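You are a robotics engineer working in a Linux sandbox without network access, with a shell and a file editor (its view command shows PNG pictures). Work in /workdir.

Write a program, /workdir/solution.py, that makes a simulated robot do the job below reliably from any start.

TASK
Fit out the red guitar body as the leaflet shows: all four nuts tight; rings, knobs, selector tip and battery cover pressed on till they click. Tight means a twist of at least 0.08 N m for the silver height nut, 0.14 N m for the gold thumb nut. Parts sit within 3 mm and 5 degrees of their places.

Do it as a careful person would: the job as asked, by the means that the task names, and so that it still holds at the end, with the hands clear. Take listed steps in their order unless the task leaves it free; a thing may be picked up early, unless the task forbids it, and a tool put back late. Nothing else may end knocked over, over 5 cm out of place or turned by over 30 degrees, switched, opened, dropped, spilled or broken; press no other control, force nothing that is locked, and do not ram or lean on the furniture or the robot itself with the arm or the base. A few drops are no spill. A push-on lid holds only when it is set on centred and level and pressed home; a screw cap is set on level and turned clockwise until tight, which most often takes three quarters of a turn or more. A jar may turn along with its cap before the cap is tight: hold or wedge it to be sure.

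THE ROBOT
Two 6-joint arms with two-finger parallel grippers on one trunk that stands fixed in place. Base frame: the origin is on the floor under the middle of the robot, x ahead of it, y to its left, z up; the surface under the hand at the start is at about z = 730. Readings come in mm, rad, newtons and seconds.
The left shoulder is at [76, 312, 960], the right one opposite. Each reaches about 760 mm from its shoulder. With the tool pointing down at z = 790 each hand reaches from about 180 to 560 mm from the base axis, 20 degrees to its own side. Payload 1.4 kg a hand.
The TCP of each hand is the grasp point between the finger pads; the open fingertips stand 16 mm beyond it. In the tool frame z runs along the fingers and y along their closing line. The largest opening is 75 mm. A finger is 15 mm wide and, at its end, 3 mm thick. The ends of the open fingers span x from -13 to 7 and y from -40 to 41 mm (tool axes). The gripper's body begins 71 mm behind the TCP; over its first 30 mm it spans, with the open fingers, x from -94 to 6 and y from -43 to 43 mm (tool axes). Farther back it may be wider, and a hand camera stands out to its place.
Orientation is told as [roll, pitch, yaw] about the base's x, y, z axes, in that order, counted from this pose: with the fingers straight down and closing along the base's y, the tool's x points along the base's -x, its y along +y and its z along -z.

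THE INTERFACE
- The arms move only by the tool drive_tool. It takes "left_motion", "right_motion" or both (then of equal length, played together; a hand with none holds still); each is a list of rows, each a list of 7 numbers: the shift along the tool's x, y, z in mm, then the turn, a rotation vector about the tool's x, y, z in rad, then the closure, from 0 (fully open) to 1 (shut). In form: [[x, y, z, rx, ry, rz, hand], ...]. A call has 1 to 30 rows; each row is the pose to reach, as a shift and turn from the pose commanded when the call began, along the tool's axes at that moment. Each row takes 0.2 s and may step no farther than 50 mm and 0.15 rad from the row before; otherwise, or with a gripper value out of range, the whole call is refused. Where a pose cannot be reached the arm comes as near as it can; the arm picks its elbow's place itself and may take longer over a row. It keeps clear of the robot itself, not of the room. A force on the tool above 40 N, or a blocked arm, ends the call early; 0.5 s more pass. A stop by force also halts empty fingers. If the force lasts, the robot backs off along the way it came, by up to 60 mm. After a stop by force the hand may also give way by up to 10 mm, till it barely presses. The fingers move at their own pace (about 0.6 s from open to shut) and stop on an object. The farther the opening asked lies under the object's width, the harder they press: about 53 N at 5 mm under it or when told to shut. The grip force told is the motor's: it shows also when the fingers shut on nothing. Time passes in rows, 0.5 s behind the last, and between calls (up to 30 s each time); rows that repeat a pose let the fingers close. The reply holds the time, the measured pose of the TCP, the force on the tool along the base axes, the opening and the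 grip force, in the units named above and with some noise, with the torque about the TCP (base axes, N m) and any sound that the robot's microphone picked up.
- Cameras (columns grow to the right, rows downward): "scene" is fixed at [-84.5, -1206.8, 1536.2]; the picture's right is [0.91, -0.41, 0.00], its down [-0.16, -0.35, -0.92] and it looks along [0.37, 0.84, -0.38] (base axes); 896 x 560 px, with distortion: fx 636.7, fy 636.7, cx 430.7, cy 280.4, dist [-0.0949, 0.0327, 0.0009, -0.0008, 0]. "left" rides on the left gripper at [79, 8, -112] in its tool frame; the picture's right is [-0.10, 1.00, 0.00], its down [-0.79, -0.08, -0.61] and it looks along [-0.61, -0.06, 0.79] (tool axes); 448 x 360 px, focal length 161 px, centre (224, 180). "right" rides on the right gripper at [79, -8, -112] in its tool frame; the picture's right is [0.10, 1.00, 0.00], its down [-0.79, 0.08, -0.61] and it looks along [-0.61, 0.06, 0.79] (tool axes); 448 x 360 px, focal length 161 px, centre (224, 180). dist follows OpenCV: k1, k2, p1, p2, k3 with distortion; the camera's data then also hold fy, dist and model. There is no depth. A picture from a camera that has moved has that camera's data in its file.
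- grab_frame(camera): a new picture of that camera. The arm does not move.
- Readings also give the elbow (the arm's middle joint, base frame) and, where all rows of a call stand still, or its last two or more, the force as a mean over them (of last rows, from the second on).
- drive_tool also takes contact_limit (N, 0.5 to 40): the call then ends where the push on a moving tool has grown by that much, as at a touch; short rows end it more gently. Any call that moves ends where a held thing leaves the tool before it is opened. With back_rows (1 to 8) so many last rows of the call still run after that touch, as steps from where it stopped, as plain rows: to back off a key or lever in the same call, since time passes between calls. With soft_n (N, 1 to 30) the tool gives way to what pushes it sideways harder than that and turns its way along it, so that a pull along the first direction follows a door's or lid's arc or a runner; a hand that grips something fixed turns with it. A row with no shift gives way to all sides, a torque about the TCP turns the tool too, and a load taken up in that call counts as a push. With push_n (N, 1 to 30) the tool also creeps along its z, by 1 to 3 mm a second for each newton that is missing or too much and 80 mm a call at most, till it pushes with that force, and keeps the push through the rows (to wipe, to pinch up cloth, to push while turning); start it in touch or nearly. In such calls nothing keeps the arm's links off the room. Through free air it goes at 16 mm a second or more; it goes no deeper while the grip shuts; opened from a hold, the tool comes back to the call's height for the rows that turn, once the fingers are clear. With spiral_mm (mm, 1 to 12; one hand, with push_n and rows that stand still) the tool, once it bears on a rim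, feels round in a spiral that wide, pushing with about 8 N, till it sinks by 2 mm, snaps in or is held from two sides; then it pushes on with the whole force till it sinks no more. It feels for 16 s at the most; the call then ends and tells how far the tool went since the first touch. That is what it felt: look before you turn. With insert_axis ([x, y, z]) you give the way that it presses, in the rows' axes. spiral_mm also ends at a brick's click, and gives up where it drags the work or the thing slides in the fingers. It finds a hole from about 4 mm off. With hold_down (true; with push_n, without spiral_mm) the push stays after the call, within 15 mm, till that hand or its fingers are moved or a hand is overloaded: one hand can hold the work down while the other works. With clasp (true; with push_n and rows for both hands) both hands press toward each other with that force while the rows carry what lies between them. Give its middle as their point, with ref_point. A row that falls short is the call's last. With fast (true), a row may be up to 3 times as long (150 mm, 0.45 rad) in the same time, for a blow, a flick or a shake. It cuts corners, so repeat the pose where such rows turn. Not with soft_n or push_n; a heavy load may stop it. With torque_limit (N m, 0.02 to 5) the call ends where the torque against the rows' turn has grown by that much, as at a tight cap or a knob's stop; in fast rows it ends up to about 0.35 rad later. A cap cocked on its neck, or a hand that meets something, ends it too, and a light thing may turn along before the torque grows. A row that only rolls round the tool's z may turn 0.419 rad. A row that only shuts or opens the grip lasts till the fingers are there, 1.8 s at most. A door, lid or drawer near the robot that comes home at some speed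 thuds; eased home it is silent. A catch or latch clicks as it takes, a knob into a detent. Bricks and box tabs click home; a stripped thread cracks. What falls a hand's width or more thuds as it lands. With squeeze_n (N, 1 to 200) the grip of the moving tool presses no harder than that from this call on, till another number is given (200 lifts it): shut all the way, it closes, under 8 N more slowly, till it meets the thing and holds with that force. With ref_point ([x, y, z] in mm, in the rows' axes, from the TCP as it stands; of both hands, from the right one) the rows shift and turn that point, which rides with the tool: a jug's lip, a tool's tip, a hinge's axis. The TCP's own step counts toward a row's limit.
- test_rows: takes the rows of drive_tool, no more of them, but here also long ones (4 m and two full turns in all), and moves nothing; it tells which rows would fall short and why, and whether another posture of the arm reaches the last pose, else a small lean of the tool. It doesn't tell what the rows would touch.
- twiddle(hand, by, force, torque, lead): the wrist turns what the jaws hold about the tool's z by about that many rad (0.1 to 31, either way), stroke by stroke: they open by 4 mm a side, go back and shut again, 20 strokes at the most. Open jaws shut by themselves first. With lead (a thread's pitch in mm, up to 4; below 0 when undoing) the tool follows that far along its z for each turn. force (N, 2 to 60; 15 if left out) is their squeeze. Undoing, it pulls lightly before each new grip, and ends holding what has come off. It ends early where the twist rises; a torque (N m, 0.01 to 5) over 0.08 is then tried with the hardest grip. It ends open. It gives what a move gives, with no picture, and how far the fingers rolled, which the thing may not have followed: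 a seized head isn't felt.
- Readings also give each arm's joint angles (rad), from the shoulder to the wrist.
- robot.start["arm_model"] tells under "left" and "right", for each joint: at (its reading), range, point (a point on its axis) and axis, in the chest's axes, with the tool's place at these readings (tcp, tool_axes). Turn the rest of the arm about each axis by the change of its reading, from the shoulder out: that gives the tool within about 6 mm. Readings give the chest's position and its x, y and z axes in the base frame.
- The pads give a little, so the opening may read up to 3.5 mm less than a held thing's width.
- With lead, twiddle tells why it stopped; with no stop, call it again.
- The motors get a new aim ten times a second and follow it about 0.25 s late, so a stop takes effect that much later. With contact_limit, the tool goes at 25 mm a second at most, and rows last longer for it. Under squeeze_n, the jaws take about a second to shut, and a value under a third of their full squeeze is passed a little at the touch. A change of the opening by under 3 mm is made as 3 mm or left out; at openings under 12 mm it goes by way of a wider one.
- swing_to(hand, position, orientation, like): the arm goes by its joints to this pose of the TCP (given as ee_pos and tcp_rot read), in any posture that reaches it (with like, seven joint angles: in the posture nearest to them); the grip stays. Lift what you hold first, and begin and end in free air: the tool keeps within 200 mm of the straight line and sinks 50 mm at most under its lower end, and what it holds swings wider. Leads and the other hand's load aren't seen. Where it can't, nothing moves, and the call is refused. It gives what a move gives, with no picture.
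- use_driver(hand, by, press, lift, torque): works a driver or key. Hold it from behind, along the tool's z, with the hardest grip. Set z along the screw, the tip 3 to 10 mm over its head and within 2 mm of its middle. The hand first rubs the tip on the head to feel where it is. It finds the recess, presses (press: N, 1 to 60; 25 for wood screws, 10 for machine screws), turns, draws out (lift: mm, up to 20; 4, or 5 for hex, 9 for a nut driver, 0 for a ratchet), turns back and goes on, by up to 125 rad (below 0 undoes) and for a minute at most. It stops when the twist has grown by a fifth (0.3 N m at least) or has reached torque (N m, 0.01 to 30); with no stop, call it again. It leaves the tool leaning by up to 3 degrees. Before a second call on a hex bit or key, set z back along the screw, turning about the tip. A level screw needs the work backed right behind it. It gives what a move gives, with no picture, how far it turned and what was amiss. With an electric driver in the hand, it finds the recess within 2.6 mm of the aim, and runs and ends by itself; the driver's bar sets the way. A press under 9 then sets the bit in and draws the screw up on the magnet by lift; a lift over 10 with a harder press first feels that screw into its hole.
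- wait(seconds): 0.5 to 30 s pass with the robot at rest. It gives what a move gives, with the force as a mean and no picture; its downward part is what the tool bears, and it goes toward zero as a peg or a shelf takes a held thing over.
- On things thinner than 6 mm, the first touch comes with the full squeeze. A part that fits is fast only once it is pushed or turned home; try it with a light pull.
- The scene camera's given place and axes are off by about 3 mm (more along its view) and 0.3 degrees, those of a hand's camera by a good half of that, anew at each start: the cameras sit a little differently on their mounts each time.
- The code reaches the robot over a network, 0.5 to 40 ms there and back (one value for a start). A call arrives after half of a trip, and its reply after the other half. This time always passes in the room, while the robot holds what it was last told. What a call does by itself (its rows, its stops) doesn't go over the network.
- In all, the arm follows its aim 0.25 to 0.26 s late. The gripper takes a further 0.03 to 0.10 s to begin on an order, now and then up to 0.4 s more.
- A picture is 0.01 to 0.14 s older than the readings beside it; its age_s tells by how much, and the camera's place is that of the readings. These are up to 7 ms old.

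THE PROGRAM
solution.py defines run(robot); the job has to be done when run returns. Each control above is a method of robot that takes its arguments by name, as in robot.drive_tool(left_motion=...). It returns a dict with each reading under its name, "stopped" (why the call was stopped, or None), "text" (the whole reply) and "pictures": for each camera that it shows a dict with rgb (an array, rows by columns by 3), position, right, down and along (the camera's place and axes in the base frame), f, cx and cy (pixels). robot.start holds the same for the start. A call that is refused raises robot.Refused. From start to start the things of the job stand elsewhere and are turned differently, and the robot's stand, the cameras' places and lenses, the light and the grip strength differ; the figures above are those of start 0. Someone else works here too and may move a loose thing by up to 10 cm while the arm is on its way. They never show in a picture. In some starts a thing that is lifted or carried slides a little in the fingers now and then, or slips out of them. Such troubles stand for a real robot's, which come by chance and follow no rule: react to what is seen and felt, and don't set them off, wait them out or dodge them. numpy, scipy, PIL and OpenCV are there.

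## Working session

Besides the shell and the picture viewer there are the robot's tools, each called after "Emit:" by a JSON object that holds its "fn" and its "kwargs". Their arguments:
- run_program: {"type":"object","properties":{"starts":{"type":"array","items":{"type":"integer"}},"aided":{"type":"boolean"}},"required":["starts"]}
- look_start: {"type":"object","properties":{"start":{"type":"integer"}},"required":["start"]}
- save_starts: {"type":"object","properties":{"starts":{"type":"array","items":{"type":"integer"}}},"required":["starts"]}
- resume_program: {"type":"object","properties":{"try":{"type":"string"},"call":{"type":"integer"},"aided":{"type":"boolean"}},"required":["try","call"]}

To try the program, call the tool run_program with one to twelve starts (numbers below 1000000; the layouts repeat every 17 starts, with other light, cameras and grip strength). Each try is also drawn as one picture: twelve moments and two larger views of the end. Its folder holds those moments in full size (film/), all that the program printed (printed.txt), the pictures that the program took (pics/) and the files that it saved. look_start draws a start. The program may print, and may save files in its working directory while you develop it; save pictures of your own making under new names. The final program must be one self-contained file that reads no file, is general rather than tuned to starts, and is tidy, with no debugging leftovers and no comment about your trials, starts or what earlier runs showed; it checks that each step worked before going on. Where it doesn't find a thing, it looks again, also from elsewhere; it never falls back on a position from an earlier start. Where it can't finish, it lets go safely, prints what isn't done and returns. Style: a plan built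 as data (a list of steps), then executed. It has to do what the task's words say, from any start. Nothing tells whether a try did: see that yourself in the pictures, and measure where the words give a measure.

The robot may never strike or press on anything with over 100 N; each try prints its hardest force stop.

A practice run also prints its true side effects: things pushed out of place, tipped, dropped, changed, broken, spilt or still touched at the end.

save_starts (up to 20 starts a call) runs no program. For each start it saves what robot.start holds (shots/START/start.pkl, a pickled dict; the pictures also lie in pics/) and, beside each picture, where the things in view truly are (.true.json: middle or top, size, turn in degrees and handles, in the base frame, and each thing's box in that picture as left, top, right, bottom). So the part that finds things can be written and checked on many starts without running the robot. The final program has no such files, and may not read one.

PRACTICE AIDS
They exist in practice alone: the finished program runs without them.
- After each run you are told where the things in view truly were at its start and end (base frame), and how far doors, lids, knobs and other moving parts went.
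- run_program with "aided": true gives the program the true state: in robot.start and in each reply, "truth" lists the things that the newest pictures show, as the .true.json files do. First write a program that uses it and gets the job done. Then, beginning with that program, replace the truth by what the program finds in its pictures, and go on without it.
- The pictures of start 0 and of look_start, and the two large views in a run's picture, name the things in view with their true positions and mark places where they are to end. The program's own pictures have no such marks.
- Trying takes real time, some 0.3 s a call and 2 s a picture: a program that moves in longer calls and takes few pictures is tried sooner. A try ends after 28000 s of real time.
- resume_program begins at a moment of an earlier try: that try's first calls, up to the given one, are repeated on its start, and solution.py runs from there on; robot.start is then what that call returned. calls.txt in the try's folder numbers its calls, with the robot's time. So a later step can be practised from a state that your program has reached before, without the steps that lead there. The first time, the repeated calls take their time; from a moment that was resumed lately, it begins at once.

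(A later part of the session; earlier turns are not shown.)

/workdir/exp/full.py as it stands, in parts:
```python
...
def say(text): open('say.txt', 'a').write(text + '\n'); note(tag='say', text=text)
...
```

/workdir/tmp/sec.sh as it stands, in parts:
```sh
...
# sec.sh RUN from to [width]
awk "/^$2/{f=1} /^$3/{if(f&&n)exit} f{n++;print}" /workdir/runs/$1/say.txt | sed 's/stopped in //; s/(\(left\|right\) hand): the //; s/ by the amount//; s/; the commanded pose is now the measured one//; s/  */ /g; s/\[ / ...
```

```bash
cd /workdir && cat > tmp/nuts.py <<'E'
import sys,re,glob
for run in sys.argv[1:]:
  for f in sorted(glob.glob(f'/workdir/runs/{run}_start*/say.txt')):
    L=open(f).read().split('\n')
    cur=None
    for i,l in enumerate(L):
        m=re.match(r'^([a-z ]+) t (\d+) call',l)
        if m:
            if cur: print(f.split('/')[-2],cur['name'][:6],cur['first'],'->',cur['last'],'n',cur['n'],'turned',cur['turned'],'tw',cur['tw'][-4:],cur['tr'])
            cur=dict(name=m[1],first=None,last=None,n=0,turned=None,tw=[],tr='') if 'nut' in m[1] else None
        if cur is None: continue
        m=re.search(r'miss .* true \[(.*)\] yaw (\S+) T (\S+)',l)
        if m:
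            z=m[1].split()[-1]; s=f'z{z} T{m[3]}'
            cur['first']=cur['first'] or s; cur['last']=s; cur['n']+=1
        m=re.search(r'turned (\S+) twist (\S+) of (\S+)',l)
        if m: cur['turned']=m[1]; cur['tw'].append(m[2])
        if 'TROUBLE' in l: cur['tr']+='T'
E
python3 tmp/nuts.py 030 028 | cut -c1-170
```

```text
030_start119 height z11. T0 -> z6. T0 n 22 turned 6.12 tw ['0.25', '0.47', '0.18', '0.69'] 
030_start119 height z11. T0 -> z6. T0 n 13 turned 6.00 tw ['0.13', '0.21', '0.61', '0.34'] 
030_start119 thumb  z28. T0 -> z22. T0 n 22 turned 6.18 tw ['0.44', '0.32', '0.07', '0.56'] 
030_start119 thumb  z28. T0 -> z22. T0 n 14 turned 6.16 tw ['0.26', '0.27', '0.39', '0.40'] 
030_start120 height z11. T0 -> z6. T0 n 25 turned 6.00 tw ['0.23', '0.29', '0.75', '0.33'] 
030_start120 height z11. T0 -> z6. T0 n 20 turned 6.06 tw ['0.22', '0.22', '0.46', '0.48'] 
030_start120 thumb  z28. T0 -> z22. T0 n 23 turned 6.25 tw ['0.05', '0.64', '0.08', '0.59'] 
030_start120 thumb  z28. T0 -> z22. T0 n 20 turned 6.25 tw ['0.28', '0.38', '0.36', '0.77'] 
030_start121 height z11. T0 -> z6. T0 n 26 turned 6.06 tw ['0.21', '0.25', '0.61', '0.64'] 
030_start121 height z11. T180 -> z6. T180 n 17 turned 6.06 tw ['0.50', '0.25', '0.01', '0.61'] 
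030_start121 thumb  z28. T0 -> z22. T0 n 26 turned 6.25 tw ['0.26', '0.32', '0.34', '0.40'] 
030_start121 thumb  z28. T0 -> z22. T0 n 16 turned 6.22 tw ['0.32', '0.31', '0.03', '0.61'] TT
030_start122 height z11. T0 -> z6. T0 n 22 turned 6.12 tw ['0.23', '0.08', '0.72', '0.47'] 
030_start122 height z11. T0 -> z6. T0 n 13 turned 6.06 tw ['0.71', '0.23', '0.05', '0.71'] 
030_start122 thumb  z28. T0 -> z22. T0 n 23 turned 6.24 tw ['0.06', '0.32', '0.49', '0.48'] 
030_start122 thumb  z22. T180 -> z22. T180 n 110 turned 15.00 tw ['0.10', '0.06', '0.05', '0.04'] TTTTT
030_start124 height z11. T0 -> z6. T0 n 22 turned 6.15 tw ['0.67', '0.24', '0.03', '0.66'] 
030_start124 height z11. T0 -> z6. T0 n 13 turned 6.00 tw ['0.11', '0.15', '0.50', '0.26'] 
030_start124 thumb  z28. T0 -> z22. T0 n 22 turned 6.18 tw ['0.41', '0.13', '0.14', '0.57'] 
030_start124 thumb  z28. T0 -> z22. T0 n 14 turned 6.29 tw ['0.25', '0.29', '0.34', '0.59'] 
030_start125 height z11. T0 -> z6. T0 n 20 turned 6.14 tw ['0.22', '0.11', '0.73', '0.52'] 
030_start125 height z11. T0 -> z6. T0 n 13 turned 6.03 tw ['0.17', '0.30', '0.62', '0.58'] 
030_start125 thumb  z28. T0 -> z22. T0 n 22 turned 6.18 tw ['0.19', '0.34', '0.23', '0.66'] 
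030_start125 thumb  z28. T0 -> z22. T0 n 14 turned 6.19 tw ['0.32', '0.48', '0.21', '0.47'] 
030_start126 height z11. T0 -> z6. T0 n 22 turned 6.15 tw ['0.17', '0.27', '0.67', '0.62'] 
030_start126 height z11. T0 -> z6. T0 n 20 turned 6.10 tw ['0.13', '0.20', '0.66', '0.28'] 
030_start126 thumb  z28. T0 -> z22. T0 n 26 turned 6.19 tw ['0.32', '0.31', '0.33', '0.68'] 
030_start126 thumb  z28. T0 -> z22. T0 n 16 turned 6.38 tw ['0.24', '0.13', '0.46', '0.35'] 
030_start127 height z11. T0 -> z6. T0 n 26 turned 6.06 tw ['0.14', '0.20', '0.59', '0.56'] 
030_start127 height z11. T0 -> z6. T0 n 18 turned 6.06 tw ['0.16', '0.19', '0.60', '0.50'] 
030_start127 thumb  z28. T0 -> z22. T0 n 26 turned 6.31 tw ['0.28', '0.34', '0.32', '0.58'] T
030_start127 thumb  None -> None n 0 turned None tw [] TTTTT
030_start128 height z11. T0 -> z6. T0 n 14 turned 6.13 tw ['0.17', '0.25', '0.09', '0.27'] 
030_start128 height z11. T0 -> z6. T0 n 13 turned 6.03 tw ['0.09', '0.21', '0.52', '0.47'] 
030_start128 thumb  z28. T0 -> z22. T0 n 14 turned 6.06 tw ['0.21', '0.30', '0.51', '0.50'] 
030_start128 thumb  z22. T180 -> z22. T179 n 79 turned 13.32 tw ['0.06', '0.05', '0.07', '0.07'] TTTTT
030_start129 height z11. T0 -> z6. T0 n 26 turned 6.13 tw ['0.19', '0.49', '0.08', '0.50'] 
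030_start129 height z11. T0 -> z6. T0 n 20 turned 6.16 tw ['0.12', '0.24', '0.35', '0.40'] 
030_start129 thumb  z28. T0 -> z22. T0 n 26 turned 6.13 tw ['0.13', '0.25', '0.43', '0.41'] TTTT
030_start129 thumb  z28. T0 -> z22. T0 n 20 turned 6.25 tw ['0.30', '0.36', '0.15', '0.47'] 
030_start130 height z11. T0 -> z6. T0 n 26 turned 6.13 tw ['0.20', '0.68', '0.05', '0.66'] 
030_start130 height z11. T0 -> z6. T0 n 20 turned 6.13 tw ['0.08', '0.74', '0.09', '0.73'] 
030_start130 thumb  z28. T0 -> z22. T0 n 22 turned 6.12 tw ['0.14', '0.20', '0.37', '0.39'] 
030_start130 thumb  z28. T0 -> z22. T0 n 20 turned 6.13 tw ['0.17', '0.34', '0.58', '0.41'] 
030_start131 height z11. T0 -> z6. T0 n 14 turned 6.06 tw ['0.26', '0.31', '0.70', '0.68'] 
030_start131 height z11. T0 -> z6. T0 n 13 turned 6.00 tw ['0.17', '0.20', '0.30', '0.35'] 
030_start131 thumb  z28. T0 -> z22. T0 n 14 turned 6.25 tw ['0.19', '0.29', '0.31', '0.34'] 
030_start131 thumb  z28. T0 -> z22. T0 n 14 turned 6.06 tw ['0.13', '0.15', '0.38', '0.42'] 
```

```bash
cd /workdir && for s in 121 127 128 129; do echo "== $s"; awk '/^thumb nut/{f=1} /^silver pickup/{f=0} f' runs/030_start$s/say.txt | sed 's/  */ /g' | grep -v "^ turned\|^ miss\|^ load\|^ plan\|^ width" | awk '/^ dab/{n++; if(n%24>3 && n%24!=0) next} {print}' | cut -c1-135 | head -60; done
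```

```text
== 121
thumb nut t 1140 call 541 real 837 cpu 66
 seen [0.46] [0.81] [-295.5 -199.6 -37.6] T90 err [0.1 0.5 0.4] trueT 90
 seen [0.45, 0.51] [0.83, 0.74] [-295.7 -199.9 -37.6] T90 err [-0. 0.2 0.4] trueT 90
 left tilt 30 final False opening 39 miss [-1.2 0.5 -1.4]
 put at [-294. -144. -36.] tilt 36 slant -24 lift 0.6 miss [0.8 0.4 1. ]
 seen [1.26] [0.88] [-292. -145.2 -30. ] T0 err [ 0.7 -0.1 0. ] trueT 0
 seen [1.19, 0.98] [0.87, 0.78] [-292.6 -145.6 -30. ] T0 err [ 0.1 -0.5 0. ] trueT 0
 left tilt 30 final True opening 39 miss [-0. 1.4 0.3]
 fitting at tilt 30 lift 0.0
 dab 0 aim [-4.4 1.1] top 3.2 landed [-3.3 2.7 5.4] now [-3.4 2.9 5.4]
 dab 1 aim [0. 0.] top 5.4 landed [-0.6 0.1 5.6] now [-0.9 0.3 5.7]
 dab 2 aim [0.5 0. ] top 5.7 landed [ 0.5 -0.9 1.7] now [ 0.1 -0.5 1.9]
 sink left 0.0 z 42.7 F [-4.0, 1.8, 5.3] w 19.8
 inspect 0.74/0.75 found 43/44 like 0.84 off [-0.5 -0.1 -0. 0. 0. 0. ] true [-127.7 39.9 28. ] yaw 34.0 T 0
 strokes left tilt 45 turn 90
thumb nut t 1703 call 805 real 1236 cpu 98
 seen [0.51] [0.61] [-133.5 -195.3 -42. ] T0 err [-0.8 2.8 -4. ] trueT 90
 seen [0.49, 0.74] [0.63, 0.52] [-132.7 -195.8 -42. ] T0 err [-0. 2.3 -4. ] trueT 90
 left tilt 8 final True opening 39 miss [ 0. 0. -0.5]
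 fitting at tilt 7 lift 0.0
 dab 20 aim [0. 2.] top 4.6 landed [-0.6 2.3 4.2] now [-0.2 2.3 4.2]
 dab 21 aim [ 0.2 -1. ] top 4.6 landed [-0.9 -1.2 3.8] now [-1.3 -1.2 4. ]
 dab 22 aim [ 1. -1.2] top 4.6 landed [ 1.7 -1.3 4.4] now [ 2.4 -1.4 4.3]
 dab 23 aim [1. 1.5] top 4.6 landed [0.8 1. 4.3] now [1. 0.9 4.3]
 TROUBLE the thumb nut did not go in | 
 put at [-108. -156. -36.] tilt 6 slant 0 lift 0.0 miss [-0. 0.7 0.1]
 seen [0.1] [0.71] [-108.5 -156.6 -25.6] T90 err [ 0.2 -0.5 0.4] trueT 90
 seen [0.09, 0.16] [0.7, 0.78] [-108.4 -156.5 -25.6] T90 err [ 0.3 -0.4 0.4] trueT 90
 left tilt 30 final False opening 39 miss [ 1.2 -1.1 5.7]
 TROUBLE the fingers did not get round the thumb nut | 
 seen [0.06] [0.73] [-108.9 -156.5 -25.6] T90 err [-0.2 -0.4 0.4] trueT 90
 seen [0.04, 0.27] [0.71, 0.75] [-108.4 -156.8 -25.6] T90 err [ 0.3 -0.7 0.4] trueT 90
 left tilt 23 final False opening 39 miss [-0.4 -0.3 0.7]
 put at [-294. -144. -36.] tilt 56 slant 12 lift 0.0 miss [-0.3 1. 0.4]
 seen [1.26] [0.88] [-292.9 -143.9 -30. ] T0 err [-0.3 0.2 0. ] trueT 0
 seen [1.24, 1.16] [0.89, 0.83] [-292.6 -143.7 -30. ] T0 err [0. 0.4 0. ] trueT 0
 left tilt 0 final True opening 39 miss [-0.2 2.5 1.1]
 fitting at tilt 1 lift 0.0
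 sink left 0.0 z 40.4 F [-6.0, 1.4, 4.8] w 18.5
 inspect 0.73/0.74 found 39/40 like 1.05 off [-0.1 0.5 0. -0. 0. 0. ] true [-127.7 -42.1 28. ] yaw 165.0 T 0
 strokes left tilt 30 turn 150
== 127
thumb nut t 1282 call 588 real 1027 cpu 125
 seen [1.35] [0.92] [-287.7 -197. -42. ] T0 err [-0.1 0.1 0. ] trueT 0
 seen [1.33, 0.89] [0.93, 0.67] [-287.6 -196.7 -42. ] T0 err [0. 0.4 0. ] trueT 0
 left tilt 30 final True opening 39 miss [ 0.2 -0.7 0.2]
 fitting at tilt 31 lift 0.0
 TROUBLE the arm was stopped on its way | stopped in row 5 (left hand): the held thing left the tool; the commanded pose is now the mea
 lost the load
 seen [1.29] [0.8] [-171.2 -203.9 -42. ] T0 err [-0.6 0.2 0. ] trueT 0
 seen [1.25, 0.99] [0.8, 0.76] [-171.2 -203.6 -42. ] T0 err [-0.6 0.5 0. ] trueT 0
 left tilt 30 final True opening 39 miss [0.4 1. 1.7]
 fitting at tilt 31 lift 0.0
 dab 0 aim [-4.3 1.2] top 3.2 landed [-3.6 1.1 5. ] now [-3.3 1.3 5.1]
 dab 1 aim [0. 0.] top 5.1 landed [0.5 0.3 5.1] now [1.4 0.7 5.4]
 dab 2 aim [-0.5 -0.5] top 5.4 landed [-0.5 -0.3 4.9] now [-0.9 -0.8 1.5]
 sink left 0.0 z 43.6 F [-3.3, 1.8, 4.5] w 19.7
 inspect 0.64/0.63 found 37/38 like 0.78 off [-0.6 0.4 0.1 -0. 0. -0. ] true [-123.7 42.9 28. ] yaw 164.0 T 0
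 strokes left tilt 38 turn 90
thumb nut t 1861 call 862 real 1420 cpu 159
 seen [0.32] [0.54] [-348.4 -120.8 -30. ] T0 err [ 0.3 -0.7 -4. ] trueT 90
 seen [0.3, 0.09] [0.55, 0.35] [-348.9 -120.4 -30. ] T0 err [-0.3 -0.3 -4. ] trueT 90
 seen [0.17] [0.6] [-349. -120.3 -25.6] T90 err [-0.4 -0.2 0.4] trueT 90
 seen [0.14, 0.53] [0.58, 0.66] [-348.3 -120.5 -25.6] T90 err [ 0.4 -0.4 0.4] trueT 90
 left tilt 38 final False opening 39 miss [0.2 0.3 1.8]
 TROUBLE the thumb nut did not lie between the fingers as planned | 
 seen [0.3] [0.44] [-352.6 -112.8 -30. ] T0 err [-1.9 -0.7 -4. ] trueT 90
 seen [0.18, 0.16] [0.55, 0.68] [-351.4 -112.4 -25.6] T90 err [-0.7 -0.3 0.4] trueT 90
 seen [0.21, 0.13, 0.51] [0.6, 0.64, 0.67] [-351. -112.4 -25.6] T90 err [-0.4 -0.3 0.4] trueT 90
 seen [0.11, 0.52, 0.24] [0.61, 0.67, 0.67] [-350.8 -112.7 -25.6] T90 err [-0.2 -0.6 0.4] trueT 90
 left tilt 8 final False opening 39 miss [ 0.1 -0.3 -0.7]
 TROUBLE the thumb nut did not lie between the fingers as planned | 
 seen [0.28] [0.42] [-352.4 -109.1 -30. ] T0 err [-3.8 -0. -4. ] trueT 90
 seen [0.26, 0.16] [0.66, 0.63] [-349.6 -109.8 -25.6] T90 err [-1. -0.7 0.4] trueT 90
 seen [0.25, 0.14, 0.54] [0.67, 0.65, 0.68] [-349.4 -109.5 -25.6] T90 err [-0.7 -0.4 0.4] trueT 90
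 left tilt 60 final False opening 39 miss [1.2 0.5 0.1]
 TROUBLE the thumb nut did not lie between the fingers as planned | 
 seen [0.45] [0.47] [-347.2 -105.1 -30. ] T0 err [ 0.4 -1. -4. ] trueT 90
 seen [0.36, 0.05] [0.68, 0.62] [-347.9 -104.4 -25.6] T90 err [-0.3 -0.3 0.4] trueT 90
 seen [0.37, 0.04, 0.07] [0.68, 0.63, 0.62] [-347.9 -104.6 -25.6] T90 err [-0.3 -0.5 0.4] trueT 90
 left tilt 23 final False opening 39 miss [ 1.3 0. -2.2]
 TROUBLE the thumb nut did not lie between the fingers as planned | 
 seen [0.29] [0.62] [-345.3 -101.1 -25.6] T90 err [-0.7 0. 0.4] trueT 90
 seen [0.26, 0.54] [0.63, 0.65] [-345. -101.2 -25.6] T90 err [-0.4 -0.1 0.4] trueT 90
 left tilt 45 final False opening 39 miss [0.1 0.5 1.3]
 TROUBLE the thumb nut did not lie between the fingers as planned | 
 FAILED at step 3 of the leaflet, the thumb nut did not lie between the fingers as planned
== 128
thumb nut t 938 call 449 real 628 cpu 39
 seen [1.03] [0.61] [-196.4 157.1 -42. ] T0 err [0.2 0.2 0. ] trueT 0
 seen [1.01, 0.76] [0.59, 0.59] [-196.7 156.9 -42. ] T0 err [-0.1 -0. 0. ] trueT 0
 left tilt 30 final True opening 39 miss [0.5 0.4 0.9]
 fitting at tilt 31 lift 0.0
 dab 0 aim [-4.3 1.3] top 3.2 landed [-3.8 1.3 4.7] now [-3.4 1.6 4.8]
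 dab 1 aim [0. 0.] top 4.8 landed [-0.3 -1. 1. ] now [-0.3 -0.8 1. ]
 sink left 0.0 z 44.8 F [-3.9, 0.8, 5.3] w 19.0
 inspect 0.67/0.69 found 39/41 like 0.83 off [-0.3 -0.1 0.1 0. 0. -0. ] true [-126.7 41.9 28. ] yaw 87.0 T 0
 strokes left tilt 8 turn 180
thumb nut t 1311 call 613 real 886 cpu 47
 seen [0.39] [0.43] [ -34. -201.3 -42. ] T0 err [-0.3 1.8 -4. ] trueT 90
 seen [0.36, 0.62] [0.41, 0.5] [ -34.4 -200.6 -42. ] T0 err [-0.7 2.5 -4. ] trueT 90
 left tilt 8 final True opening 39 miss [-0.5 0.2 0.9]
 fitting at tilt 7 lift 0.0
 dab 0 aim [ 0. -4.5] top 3.2 landed [-0. -4.9 3. ] now [ 0.3 -5.2 3. ]
 dab 21 aim [-0.8 -2.2] top 3.5 landed [-0.2 -2.9 3.7] now [ 0.3 -3. 3.6]
 dab 22 aim [-1.8 -2. ] top 3.6 landed [-2.1 -2.6 3.6] now [-2.1 -2.5 3.5]
 dab 23 aim [-3.2 1.2] top 3.6 landed [-2.7 0.2 3.7] now [-1.8 -0.1 3.5]
 TROUBLE the thumb nut did not go in | 
 put at [-204. -72. -36.] tilt 7 slant 0 lift 0.0 miss [ 0.3 -0.2 0.4]
 seen [0.27] [0.76] [-204.9 -72. -25.6] T90 err [-0.2 -0.9 0.4] trueT 90
 seen [0.26, -0.12] [0.78, 0.79] [-205. -72.1 -25.6] T90 err [-0.3 -1. 0.4] trueT 90
 left tilt 23 final False opening 39 miss [ 0.9 -0.1 0.3]
 put at [ -78. -156. -36.] tilt 52 slant 16 lift 0.0 miss [-0.7 -1. 0.2]
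 seen [1.12] [0.77] [ -80.4 -157.2 -30. ] T0 err [-0.7 -0.1 0. ] trueT 180
 seen [1.08, 1.01] [0.75, 0.72] [ -79.8 -157.5 -30. ] T0 err [-0.1 -0.4 0. ] trueT 180
 left tilt 0 final True opening 39 miss [0.8 0.5 0.9]
 fitting at tilt 1 lift 0.0
 dab 0 aim [-4. -2.] top 3.2 landed [-2.5 -2.4 4.2] now [-2.5 -2.6 4.1]
 sink left 0.0 z 36.5 F [-4.7, 1.4, -0.6] w 19.4
 inspect 0.66/0.68 found 36/36 like 0.63 off [ 0.9 -2.5 -0.2 -0. 0. 0. ] true [-127.7 -40.1 22. ] yaw -75.0 T 180
 strokes left tilt 30 turn 180
 TROUBLE the thumb nut did not come tight | 
 strokes left tilt 8 turn 180
 TROUBLE the fingers did not get round the thumb nut | 
 strokes left tilt 30 turn 150
 TROUBLE the thumb nut did not come tight | 
 strokes left tilt 30 turn 120
 TROUBLE the fingers did not get round the thumb nut | 
 FAILED at step 3 of the leaflet, the fingers did not get round the thumb nut
== 129
thumb nut t 1511 call 690 real 1119 cpu 101
 seen [1.07] [0.76] [-176.7 -160.1 -30. ] T0 err [-5.1 -1. 0. ] trueT 0
 seen [1.04, 0.57] [0.75, 0.51] [-177.1 -160. -30. ] T0 err [-5.4 -0.9 0. ] trueT 0
 left tilt 37 final True opening 39 miss [-0.3 0. 0.5]
 fitting at tilt 37 lift 0.0
 dab 0 aim [-3.9 2.2] top 3.2 landed [-2.9 2.7 6.2] now [-2.2 2.9 6.2]
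 dab 1 aim [0. 0.] top 6.2 landed [ 0.3 -1.2 6.5] now [ 0.2 -0.5 6.5]
 dab 2 aim [0. 0.5] top 6.5 landed [-0.4 0.2 6.2] now [0.5 0.2 6.2]
 dab 23 aim [-1.8 0.8] top 6.6 landed [-1.7 0.6 6.3] now [-1.5 1.1 6.1]
 TROUBLE the thumb nut did not go in | 
 put at [-186. -144. -36.] tilt 39 slant 0 lift 0.0 miss [-0.4 1.1 0.8]
 seen [1.11] [0.81] [-185.7 -141.1 -30. ] T0 err [-5. -1. 0.] trueT 0
 seen [1.09, 0.48] [0.81, 0.53] [-186.1 -141. -30. ] T0 err [-5.4 -0.9 0. ] trueT 0
 left tilt 37 final True opening 39 miss [-0.2 1.9 1.2]
 fitting at tilt 38 lift 0.0
 dab 0 aim [-4.5 0.6] top 3.2 landed [-3.4 1.7 5.1] now [-2.7 1.6 5. ]
 dab 1 aim [0. 0.] top 5.0 landed [0.3 1.8 8. ] now [0.9 2.1 5.8]
 dab 2 aim [ 0. -0.2] top 5.8 landed [-0.3 -0.7 5. ] now [ 0.5 -0.2 5.2]
 dab 23 aim [-2.2 -0.8] top 6.1 landed [-1.4 0.3 5.9] now [-0.3 0.5 6.1]
 TROUBLE the thumb nut did not go in | 
 put at [-186. -144. -36.] tilt 39 slant 0 lift 0.0 miss [-1.6 -0.2 0.2]
 seen [1.02] [0.78] [-189.1 -143.2 -30. ] T0 err [-5.4 -1.1 0. ] trueT 0
 seen [1.01, 0.47] [0.77, 0.62] [-189.3 -142.9 -30. ] T0 err [-5.7 -0.8 0. ] trueT 0
 left tilt 37 final True opening 39 miss [-0.6 1.3 1.2]
 fitting at tilt 38 lift 0.0
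 dab 0 aim [-2.9 3.5] top 3.2 landed [-3.4 5.1 5.3] now [-3.6 5.3 5.4]
 dab 1 aim [0. 0.] top 5.4 landed [ 0.1 -0.4 6.8] now [0.1 0.3 5.5]
 dab 2 aim [0. 0.5] top 5.5 landed [-0.9 0.1 5.6] now [-0.6 0.6 5.4]
 dab 23 aim [0.5 2.2] top 6.1 landed [0.7 2. 5.4] now [0.6 2.8 5.5]
 TROUBLE the thumb nut did not go in | 
 put at [-186. -144. -36.] tilt 40 slant 0 lift 0.0 miss [ 1.1 0.4 -0.4]
 seen [1.11] [0.81] [-184.8 -143.7 -30. ] T0 err [-5.2 -1.6 0. ] trueT 0
 seen [1.11, 0.37] [0.8, 0.6] [-184.9 -143.4 -30. ] T0 err [-5.3 -1.3 0. ] trueT 0
 left tilt 45 final True opening 39 miss [0. 1.4 0.5]
 fitting at tilt 45 lift 0.0
 dab 0 aim [-4.4 -0.8] top 3.2 landed [-4.2 -1. 4.6] now [-3.7 -0.6 4.7]
 dab 1 aim [0. 0.] top 4.7 landed [-0.4 -0.2 5.1] now [-0.3 -0.1 5.1]
 dab 2 aim [0.5 0.2] top 5.1 landed [ 1.8 -0.1 5.3] now [2.4 1. 5.1]
 dab 23 aim [0.2 0.2] top 5.4 landed [-0.2 1. 5.3] now [-0.3 1.1 5.1]
 TROUBLE the thumb nut did not go in | 
 put at [-186. -144. -36.] tilt 46 slant 0 lift 0.0 miss [-0.5 0.9 0.3]
 seen [1.12] [0.81] [-187.4 -143.1 -30. ] T0 err [-4.8 -2. 0. ] trueT 0
 seen [1.25] [0.81] [-183.7 -141.9 -30. ] T0 err [-1. -0.8 0. ] trueT 0
 seen [1.23, 0.66] [0.8, 0.75] [-183.8 -141.8 -30. ] T0 err [-1.1 -0.7 0. ] trueT 0
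 right tilt 45 final True opening 39 miss [ 0.2 -0.9 -0.2]
 fitting at tilt 45 lift 0.0
 dab 0 aim [-3.4 -3. ] top 3.2 landed [-3.5 -2.7 4.7] now [-3.1 -1.9 4.6]
 dab 1 aim [0. 0.] top 4.6 landed [-0.8 0.6 4.9] now [-1.5 0.7 5. ]
 dab 2 aim [ 0.5 -0.2] top 5.0 landed [ 0.6 -0.6 4.7] now [ 0.9 -0.1 1.2]
 sink left 0.0 z 41.1 F [-8.6, -3.1, 4.2] w 19.7
 inspect 0.70/0.74 found 40/42 like 0.58 off [-0.1 0.2 -0.1 -0. 0.1 -0. ] true [-124.7 39.9 28. ] yaw -7.0 T 0
 strokes right tilt 60 turn 90
thumb nut t 3827 call 1663 real 2796 cpu 275
 seen [1.1] [0.77] [-381.7 -183.2 -30. ] T0 err [-1. -0.1 0. ] trueT 0
 seen [1.08, 1.02] [0.77, 0.73] [-381.9 -183.1 -30. ] T0 err [-1.2 -0. 0. ] trueT 0
 left tilt 15 final True opening 39 miss [0.8 2. 1.3]
 fitting at tilt 16 lift 0.0
 sink left 4.1 z 46.4 F [5.5, -4.2, 1.2] w 18.6
 sink left 3.8 z 46.2 F [-7.3, 5.9, 3.2] w 18.6
 sink left 3.7 z 46.0 F [-1.2, 0.0, 6.4] w 18.6
```

```bash
cd /workdir && cat tmp/pv.py; cat rl.py; cat exp/rec.py exp/full.py; cat dev/20_shapes.py
```

```text
"pv.py RUN 'step-regex' x y z radius [n] : crops of the pictures of a step round a spot -> tmp/a.png"
from rl import *
import re
def views(run,pat,upto=None):
    d=readlog('/workdir/runs/'+run); G=geos(d); snaps=d['geos']; pose={}; width={}; on=False; out=[]
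    for at,e in enumerate(d['log']):
        if e.get('tag')=='say' and not e['text'].startswith(' '): on=bool(re.match(pat,e['text']))
        for side in G:
            if 'reply' in e and side+'_width' in e['reply']: width[side]=e['reply'][side+'_width']; pose[side]=read_pose(e['reply'],side)
        if on and e['call']=='grab_frame':
            side=e['args']['camera']; g=G[side]; g.__dict__.update(next((s for s in snaps if s[0]>at),snaps[-1])[1][side])
            q=g.chain.inverse(pose[side]); T=g.tool(q)
            v=View(picture(e),T@g.mount,[(sh,T@l) for sh,l in hand_pieces(width[side])]); v.tool=T; v.n=e['n']; v.e=e; v.g=g; v.q=q; v.side=side; out.append(v)
    return out
if __name__=='__main__':
    p=np.array(sys.argv[3:6],float); r=float(sys.argv[6]); n=int(sys.argv[7]) if len(sys.argv)>7 else 12; ims=[]
    for v in views(sys.argv[1],sys.argv[2]):
        if np.linalg.norm(v.eye-p)<260 and v.shows(p[None],5)[0] and len(ims)<n:
            im=cv2.resize(v.rgb[...,::-1],None,fx=4,fy=4,interpolation=cv2.INTER_CUBIC); c=cut(im,v,p,r*v.f/v.project(p)[1],4,240); cv2.putText(c,str(v.n),(2,12),0,.45,(0,255,255),1); ims.append(c)
    montage(ims,6,'tmp/a.png')
"read run logs"
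from lib import *
def readlog(path):
    f=open(path+'/log.pkl','rb'); D=pickle.load(f)
    if 'log' in D: return D
    D['log']=[]
    while True:
        try: e=pickle.load(f)
        except (EOFError,pickle.UnpicklingError): return D
        if e['call']=='geo': D['geo']=e['geo']; D.setdefault('geos',[]).append((len(D['log']),e['geo']))
        else: D['log'].append(e)
def picture(e):
    p=dict(next(iter(e['reply']['pictures'].values()))); p['rgb']=cv2.imdecode(p['rgb'],1); return p
def geos(d):
    G={}
    for side,old in d['geo'].items():
        g=Geometry(d['start'],side); g.__dict__.update(old); G[side]=g
    return G
def pose_at(G,e,side): return G[side].tool(G[side].chain.inverse(read_pose(e['reply'],side)))


import pickle, time, traceback, collections
LOG = collections.deque(maxlen=40); SEEN = {}; OUT = []
np.set_printoptions(suppress=True, precision=1, linewidth=200)
class TimeUp(BaseException): pass
def record(entry):
    if not OUT: OUT.append(open('log.pkl', 'wb'))
    LOG.append(entry); pickle.dump(entry, OUT[0])
class Rec:
    "records every call"
    def __init__(s, robot):
        s.r, s.start, s.Refused, s.n, s.truth, s.t = robot, robot.start, robot.Refused, 0, robot.start.get('truth'), 0
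        record(dict(call='start', start=robot.start))
    def __getattr__(s, name):
        def call(**kw):
            if time.time() - T0 > CAP: raise TimeUp
            rep = getattr(s.r, name)(**kw); s.n += 1; s.t = rep.get('t', s.t)
            if rep.get('truth'): s.truth = rep['truth']
            keep = dict(rep)
            if name == 'grab_frame':
                for t in rep.get('truth') or []: SEEN[(t['name'], tuple(np.round(np.array(t['centre']) / 8)))] = t
            else: keep.pop('truth', None)
            if keep.get('pictures'): keep['pictures'] = {c: {**p, 'rgb': cv2.imencode('.png', np.ascontiguousarray(p['rgb']), [cv2.IMWRITE_PNG_COMPRESSION, 1])[1]} for c, p in keep['pictures'].items()}
            record(dict(n=s.n, call=name, args=kw, reply=keep))
            return rep
        return call
def note(**kw):
    if kw.get('tag') == 'text':
        if 'heard' in kw['text']: say('    ' + kw['text'][kw['text'].index('heard'):][:60])
    elif kw.get('tag') == 'view': kw['view'].n = BENCH[0].hands[0].robot.n
    else: record(dict(call='note', **kw))
def dump(robot, hands):
    record(dict(call='geo', geo={h.side: {k: v for k, v in h.geometry.__dict__.items() if k != 'chain'} for h in hands})); OUT[0].flush()
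CAP = 4200; T0 = time.time(); real_run = run; BENCH = []
_init = Bench.__init__
def _new(self, robot): _init(self, robot); BENCH.append(self)
Bench.__init__ = _new
NAMES = {'black guitar pickup': BLACK_PICKUP, 'silver guitar pickup': SILVER_PICKUP, 'silver guitar bridge': BRIDGE, 'gold tailpiece': TAILPIECE, 'silver control plate': PLATE, 'pickup selector': SELECTOR, 'blue preamp battery': BATTERY, 'cream pickup ring': RING, 'silver height nut': HEIGHT_NUT, 'gold thumb nut': THUMB_NUT, 'black control knob': KNOB, 'orange selector tip': TIP, 'black battery cover': COVER}
def say(text): open('say.txt', 'a').write(text + '\n'); note(tag='say', text=text)
def extra(text): return ' | '.join(l for l in text.split('\n') if not l.startswith(('left_', 'right_', 'chest', 'head', 't:', 'left joints', 'right joints', 'truth')))[:300]
def reading(hand):
    r = hand.reply; s = hand.side
    return 'z %.1f F %s w %.1f' % (hand.pose[2, 3], r[s + '_ft_force'], hand.width)
def _true(hand, part):
    b = hand.geometry.body; B = frame([1.35, .9, 0]) @ inv(frame([467 + 50 * round((b[0, 3] - 467) / 50), 42 + 50 * round((b[1, 3] - 42) / 50), 778], rot(-np.pi / 2 * Z)))
    ts = [(apply(B, t['centre']), t) for t in hand.robot.truth or [] if NAMES.get(t['name']) is part.kind]
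    return min(ts, key=lambda a: np.linalg.norm(a[0] - part.place)) if ts else (None, None)
def against_truth(hand, part):
    p, t = _true(hand, part)
    return '' if t is None else 'err %s trueT %s' % (part.place - p, t.get('tilt'))
def truth_only(hand, part):
    if not hand.robot.start.get('truth'): return ''
    p, t = _true(hand, part)
    return '' if t is None else 'true %s yaw %s T %s' % (p, t['yaw'], t.get('tilt'))
def known_parts(bench):
    seen = SEEN; dump(None, bench.hands)
    h = bench.hands[0]; keep = h.robot.truth; h.robot.truth = list(seen.values()); out = []
    for p in bench.parts:
        q, t = _true(h, p)
        if t is not None and np.linalg.norm(q - p.place) > 8: out.append('%s off %.0f' % (p.kind.name, np.linalg.norm(q - p.place)))
    h.robot.truth = keep
    return 'body %s known %d %s' % (h.geometry.body[:2, 3], len(bench.parts), out)
def run(robot):
    robot = Rec(robot)
    try: real_run(robot)
    except Exception: say(traceback.format_exc()); print('CRASH')
    except TimeUp: say('TIME UP'); print('TIME UP')
    say('end t %.0f call %d real %.0f cpu %.0f' % (robot.t, robot.n, time.time() - T0, time.process_time()))
    dump(robot, BENCH[0].hands)
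def last_stroke():
    e = [e for e in LOG if e['call'] == 'drive_tool'][-1]; r = e['reply']; side = 'left' if 'left_motion' in e['args'] else 'right'
    return 'Tz %s F %s' % (r[side + '_wrist_torque'][2], r[side + '_ft_force'])
def last_stop():
    for e in list(LOG)[::-1][:14]:
        if e['call'] == 'drive_tool' and (e['reply']['stopped'] or 'out of reach' in e['reply']['text']): return extra(e['reply']['text'])
    return ''
FAILED, BUGS = [], []
_do_step = do_step
def do_step(bench, step):
    robot = bench.hands[0].robot
    say(f"{step.kind.name} t {robot.t:.0f} call {robot.n} real {time.time() - T0:.0f} cpu {time.process_time():.0f}"); dump(robot, bench.hands)
    if step.on in FAILED: return
    try: return _do_step(bench, step)
    except Trouble as error: say(f'  FAILED {error}'); print('FAILED', step.kind.name)
    except Exception:
        say('  BUG ' + traceback.format_exc()[-700:]); print('BUG', step.kind.name); BUGS.append(1)
        if len(BUGS) > 1: raise
        with contextlib.suppress(Trouble): bench.recover()
    FAILED.append(step.kind)

# ---------------------------------------------------------------- the things of the job (mm)

TABLE_Z, BOARD_Z, BODY_Z = 730.0, 742.0, 778.0
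SHAFT_X = 27.6


def pickup_shape():
    side = rectangle(37.3, 69.1, corner=2)
    shape = Shape().solid((side, -11), (side, 11.6), (rectangle(35.3, 67.1, corner=1), 12.6))
    shape.prism(rectangle(34, 66), -13, -11, weight=0).mark(rectangle(36.3, 68.1), 12.7, weight=0.5)
    for x in (-9, 9):
        for y in (np.arange(6) - 2.5) * 10.2:
            shape.mark(circle(2.5, x, y, 6), 13.6, weight=0.6)
    return shape


def bar_shape(width, length, half, y, bore):
    shape = Shape().prism(rectangle(width, length), -half, half)
    return shape.mark(circle(bore, 0, y, 10), half).mark(circle(bore, 0, -y, 10), half).rounded(0.15)


def plate_shape():
    shape = Shape().prism(rectangle(92, 30, corner=9), -2, 1.3)
    for x in (-SHAFT_X, SHAFT_X):
        shape.lathe((8.5, -16.5), (10, -15), (10, -2), x=x, weight=0.5).lathe((5.3, 1.3), (5.3, 3), x=x, weight=0)
        shape.lathe((2.7, 1.3), (2.7, 13.6), (1, 16.5), x=x, weight=1.5)
    return shape.rounded(-0.1)


def selector_shape():
    shape = Shape(2).lathe((8.6, -21), (8.6, -5), weight=0.6).lathe((16, -5), (16, -3.7))
    return shape.lathe((7.5, -3.7), (7.5, 4.5)).lathe((1.8, 4.5), (1.8, 18.5), (0.7, 20.5), weight=1.5)


def battery_shape():
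    shape = Shape().prism(rectangle(44.8, 25.4, -1.5), -8.5, 8.5)
    shape.prism(rectangle(3, 18, 22.4), -3, 3, weight=0).rounded(0.35)
    band = np.c_[np.full(4, 7.5), rectangle(25.4, 17)]  # where the white end begins
    for a, b in zip(band, np.roll(band, -1, 0)):
        shape.line(a, b, *[unit((a + b) * [0, 1, 1])] * 2, weight=2)
    return shape


def ring_shape():
    outer, inner = rectangle(52, 92), rectangle(39.6, 72.1)
    shape = Shape()
    shape.edges = Shape().prism(outer, -4, 4).mark(inner, 4).mark(inner, -4).rounded(0.25).edges
    for i in range(4):
        shape.prism(np.array([outer[i - 1], outer[i], inner[i], inner[i - 1]]), -4, 4, weight=0)
    return shape


def nut_shape(r, half, bore):
    shape = Shape(2).lathe((r, -half), (r, half))
    return shape.mark(circle(bore, n=10), half).mark(circle(bore, n=10), -half, -1).rounded(0.15)


def knob_shape():
    shape = Shape(2).lathe((10.6, -7.9), (10, 5.3), (8.6, 8.4)).lathe((10, -8.5), (10, -7.9), weight=0)
    return shape.mark(circle(8.5), 8.5, weight=1.5).mark(circle(3.2, n=10), -8.5, -1, weight=0.3)


def tip_shape():
    dome = [(5.9 * np.cos(t), 5 + 4.6 * np.sin(t)) for t in (0, 0.45, 0.9, 1.35)]
    return Shape(1.5).lathe((6, -9.5), *dome).mark(circle(2.1, n=10), -9.5, -1)


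def cover_shape():
    shape = Shape().prism(rectangle(66, 58, corner=2.7), -4, -0.9)
    return shape.prism(rectangle(33, 11.2), -0.9, 9, weight=0.4).prism(rectangle(56, 48), -9, -4, weight=0).rounded(0.3)


def finger_shape(side):
    """One finger about the TCP, with its inner face at y = 0, and the outline that the camera sees."""
    def section(front, back, outer, outer_back):
        return np.array([[front, 0], [front, outer], [back, outer_back], [back, 0]]) * [1, side]
    waist = (section(7, -22, 5.2, 3), -7)
    shape = Shape(2).solid((section(7, -5, 2, 2), 15.5), waist, weight=0)
    shape.solid(waist, (section(8, -80, 26, 12), -64), weight=0)
    facing = unit(np.array([0.6, 0, -0.8]))
    for nodes in ([[8.1, 0.7, 13.7], [6.8, 4.2, 3.5], [6.8, 5.2, -7.5], [7.7, 20.4, -47.5]],
                  [[-3.7, -0.4, 13.7], [-17, -0.4, -1.5], [-49.5, 1.9, -37.5]]):
        nodes = np.array(nodes) * [1, side, 1]
        for a, b in zip(nodes, nodes[1:]):
            shape.line(a, b, facing, facing)
    return shape


FINGERS = {side: finger_shape(side) for side in (-1, 1)}
PALM = Shape().prism(rectangle(104, 96, -42), -101, -60, weight=0).lathe((34, -240), (34, -101), x=-44, weight=0)


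def hand_pieces(width):
    return [(FINGERS[side], frame([0, side * width / 2, 0])) for side in (-1, 1)] + [(PALM, np.eye(4))]


# The guitar body's frame lies in its top face, with x toward the neck.
OUTLINE = np.array([
    (-170, 0), (-167, 35), (-160, 66), (-144, 97), (-119, 118), (-91, 126), (-56, 124), (-35, 114), (-10, 97),
    (10, 90), (30, 88), (50, 93), (81, 104), (116, 108), (147, 102), (167, 90), (172, 77), (162, 60), (131, 50),
    (111, 35), (106, 19), (106, -22), (94, -48), (107, -73), (107, -94), (93, -106), (71, -109), (40, -100),
    (15, -90), (-5, -87), (-30, -92), (-56, -106), (-81, -123), (-111, -126), (-137, -117), (-154, -97),
    (-165, -63), (-169, -30)], float)
BOARD, TABLE = rectangle(850, 330, 3.2, -20.1), rectangle(1400, 470, 0, 15)
LEAFLET_X, LEAFLET_Y, LEAFLET_SLOPE = 240, 198, 3.0  # the room that the leaflet takes as it leans behind the board
TAIL_X, TAIL_Y, TAIL_TOP = -126.5, 41.0, 25.0
BRIDGE_X, BRIDGE_Y, BRIDGE_TOP = -79.3, 37.0, 21.0
PICKUP_X = (-28.5, 47.6)
PLATE_AT, BATTERY_AT, SELECTOR_AT = (-94.0, -83.1), (-88.5, 88.0), (65.7, -78.2)


def pocket_shapes():
    """Each pocket's rim, and the hollow under it."""
    def pocket(rim, depth, *hollows):
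        hollow = Shape()
        for outline in hollows or [rim]:
            hollow.prism(outline, -depth, 1, weight=0)
        return Shape(3).mark(rim, 0, rim=True), hollow
    corner = np.array([[49.5, 27.4], [21.2, 27.4], [21.2, 48]]) / 2
    half = np.vstack([corner, corner[::-1] * [-1, 1]])
    return {"silver pickup": pocket(rectangle(38.9, 70.9, PICKUP_X[0]), 14),
            "black pickup": pocket(rectangle(38.9, 70.9, PICKUP_X[1]), 14),
            "plate": pocket(rectangle(79.2, 21.7, *PLATE_AT), 17),
            "battery": pocket(np.vstack([half, -half]) + BATTERY_AT, 22.5,
                              rectangle(49.5, 27.4, *BATTERY_AT), rectangle(21.2, 48, *BATTERY_AT)),
            "selector": pocket(circle(9.5, *SELECTOR_AT, 16), 18)}


class Body(Shape):
    """The guitar body, which hides what lies behind it or in it, except through its pockets."""

    def __init__(self):
        super().__init__()
        x, y = OUTLINE.T
        for part in (x <= -30, (x >= -35) & (x <= 50), (x >= 30) & (y > 0), (x >= 40) & (x <= 107) & (y < 95)):
            self.prism(OUTLINE[part], BOARD_Z - BODY_Z, -0.5, weight=0)

    def blocks(self, points, eye):
        hidden = super().blocks(points, eye)
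        under = points[hidden]
        crossing = under + (eye - under) * (-under[:, 2:] / (eye[2] - under[:, 2:]))
        hidden[hidden] = np.min([hollow.gap(crossing) for hollow in HOLLOWS], 0) > 0
        return hidden


def posts_shape():
    shape = Shape(2)
    for x, y, top in ((TAIL_X, TAIL_Y, TAIL_TOP), (BRIDGE_X, BRIDGE_Y, BRIDGE_TOP)):
        for side in (-1, 1):
            shape.lathe((2.2, 0), (2.2, top - 1.5), (1, top), x=x, y=side * y)
    return shape


POCKETS = {name: rim for name, (rim, _) in pocket_shapes().items()}
HOLLOWS = [hollow for _, hollow in pocket_shapes().values()]
BODY, POSTS = Body(), posts_shape()
BODY_PLAY = spread([1.5, 1.5, 0.05], [1e-4, 1e-4, 0.008])  # how far the body shifts between its pegs
BOARD_EDGE = Shape(10).mark(BOARD, BOARD_Z - BODY_Z, weight=0.7)
LEAFLET = Shape().solid((rectangle(2 * LEAFLET_X, 100, 0, LEAFLET_Y + 50), TABLE_Z - BODY_Z),
                        (rectangle(2 * LEAFLET_X, 10, 0, LEAFLET_Y + 95), 280), weight=0)
FIXTURES = [(BODY, np.eye(4)), (LEAFLET, np.eye(4))]
```

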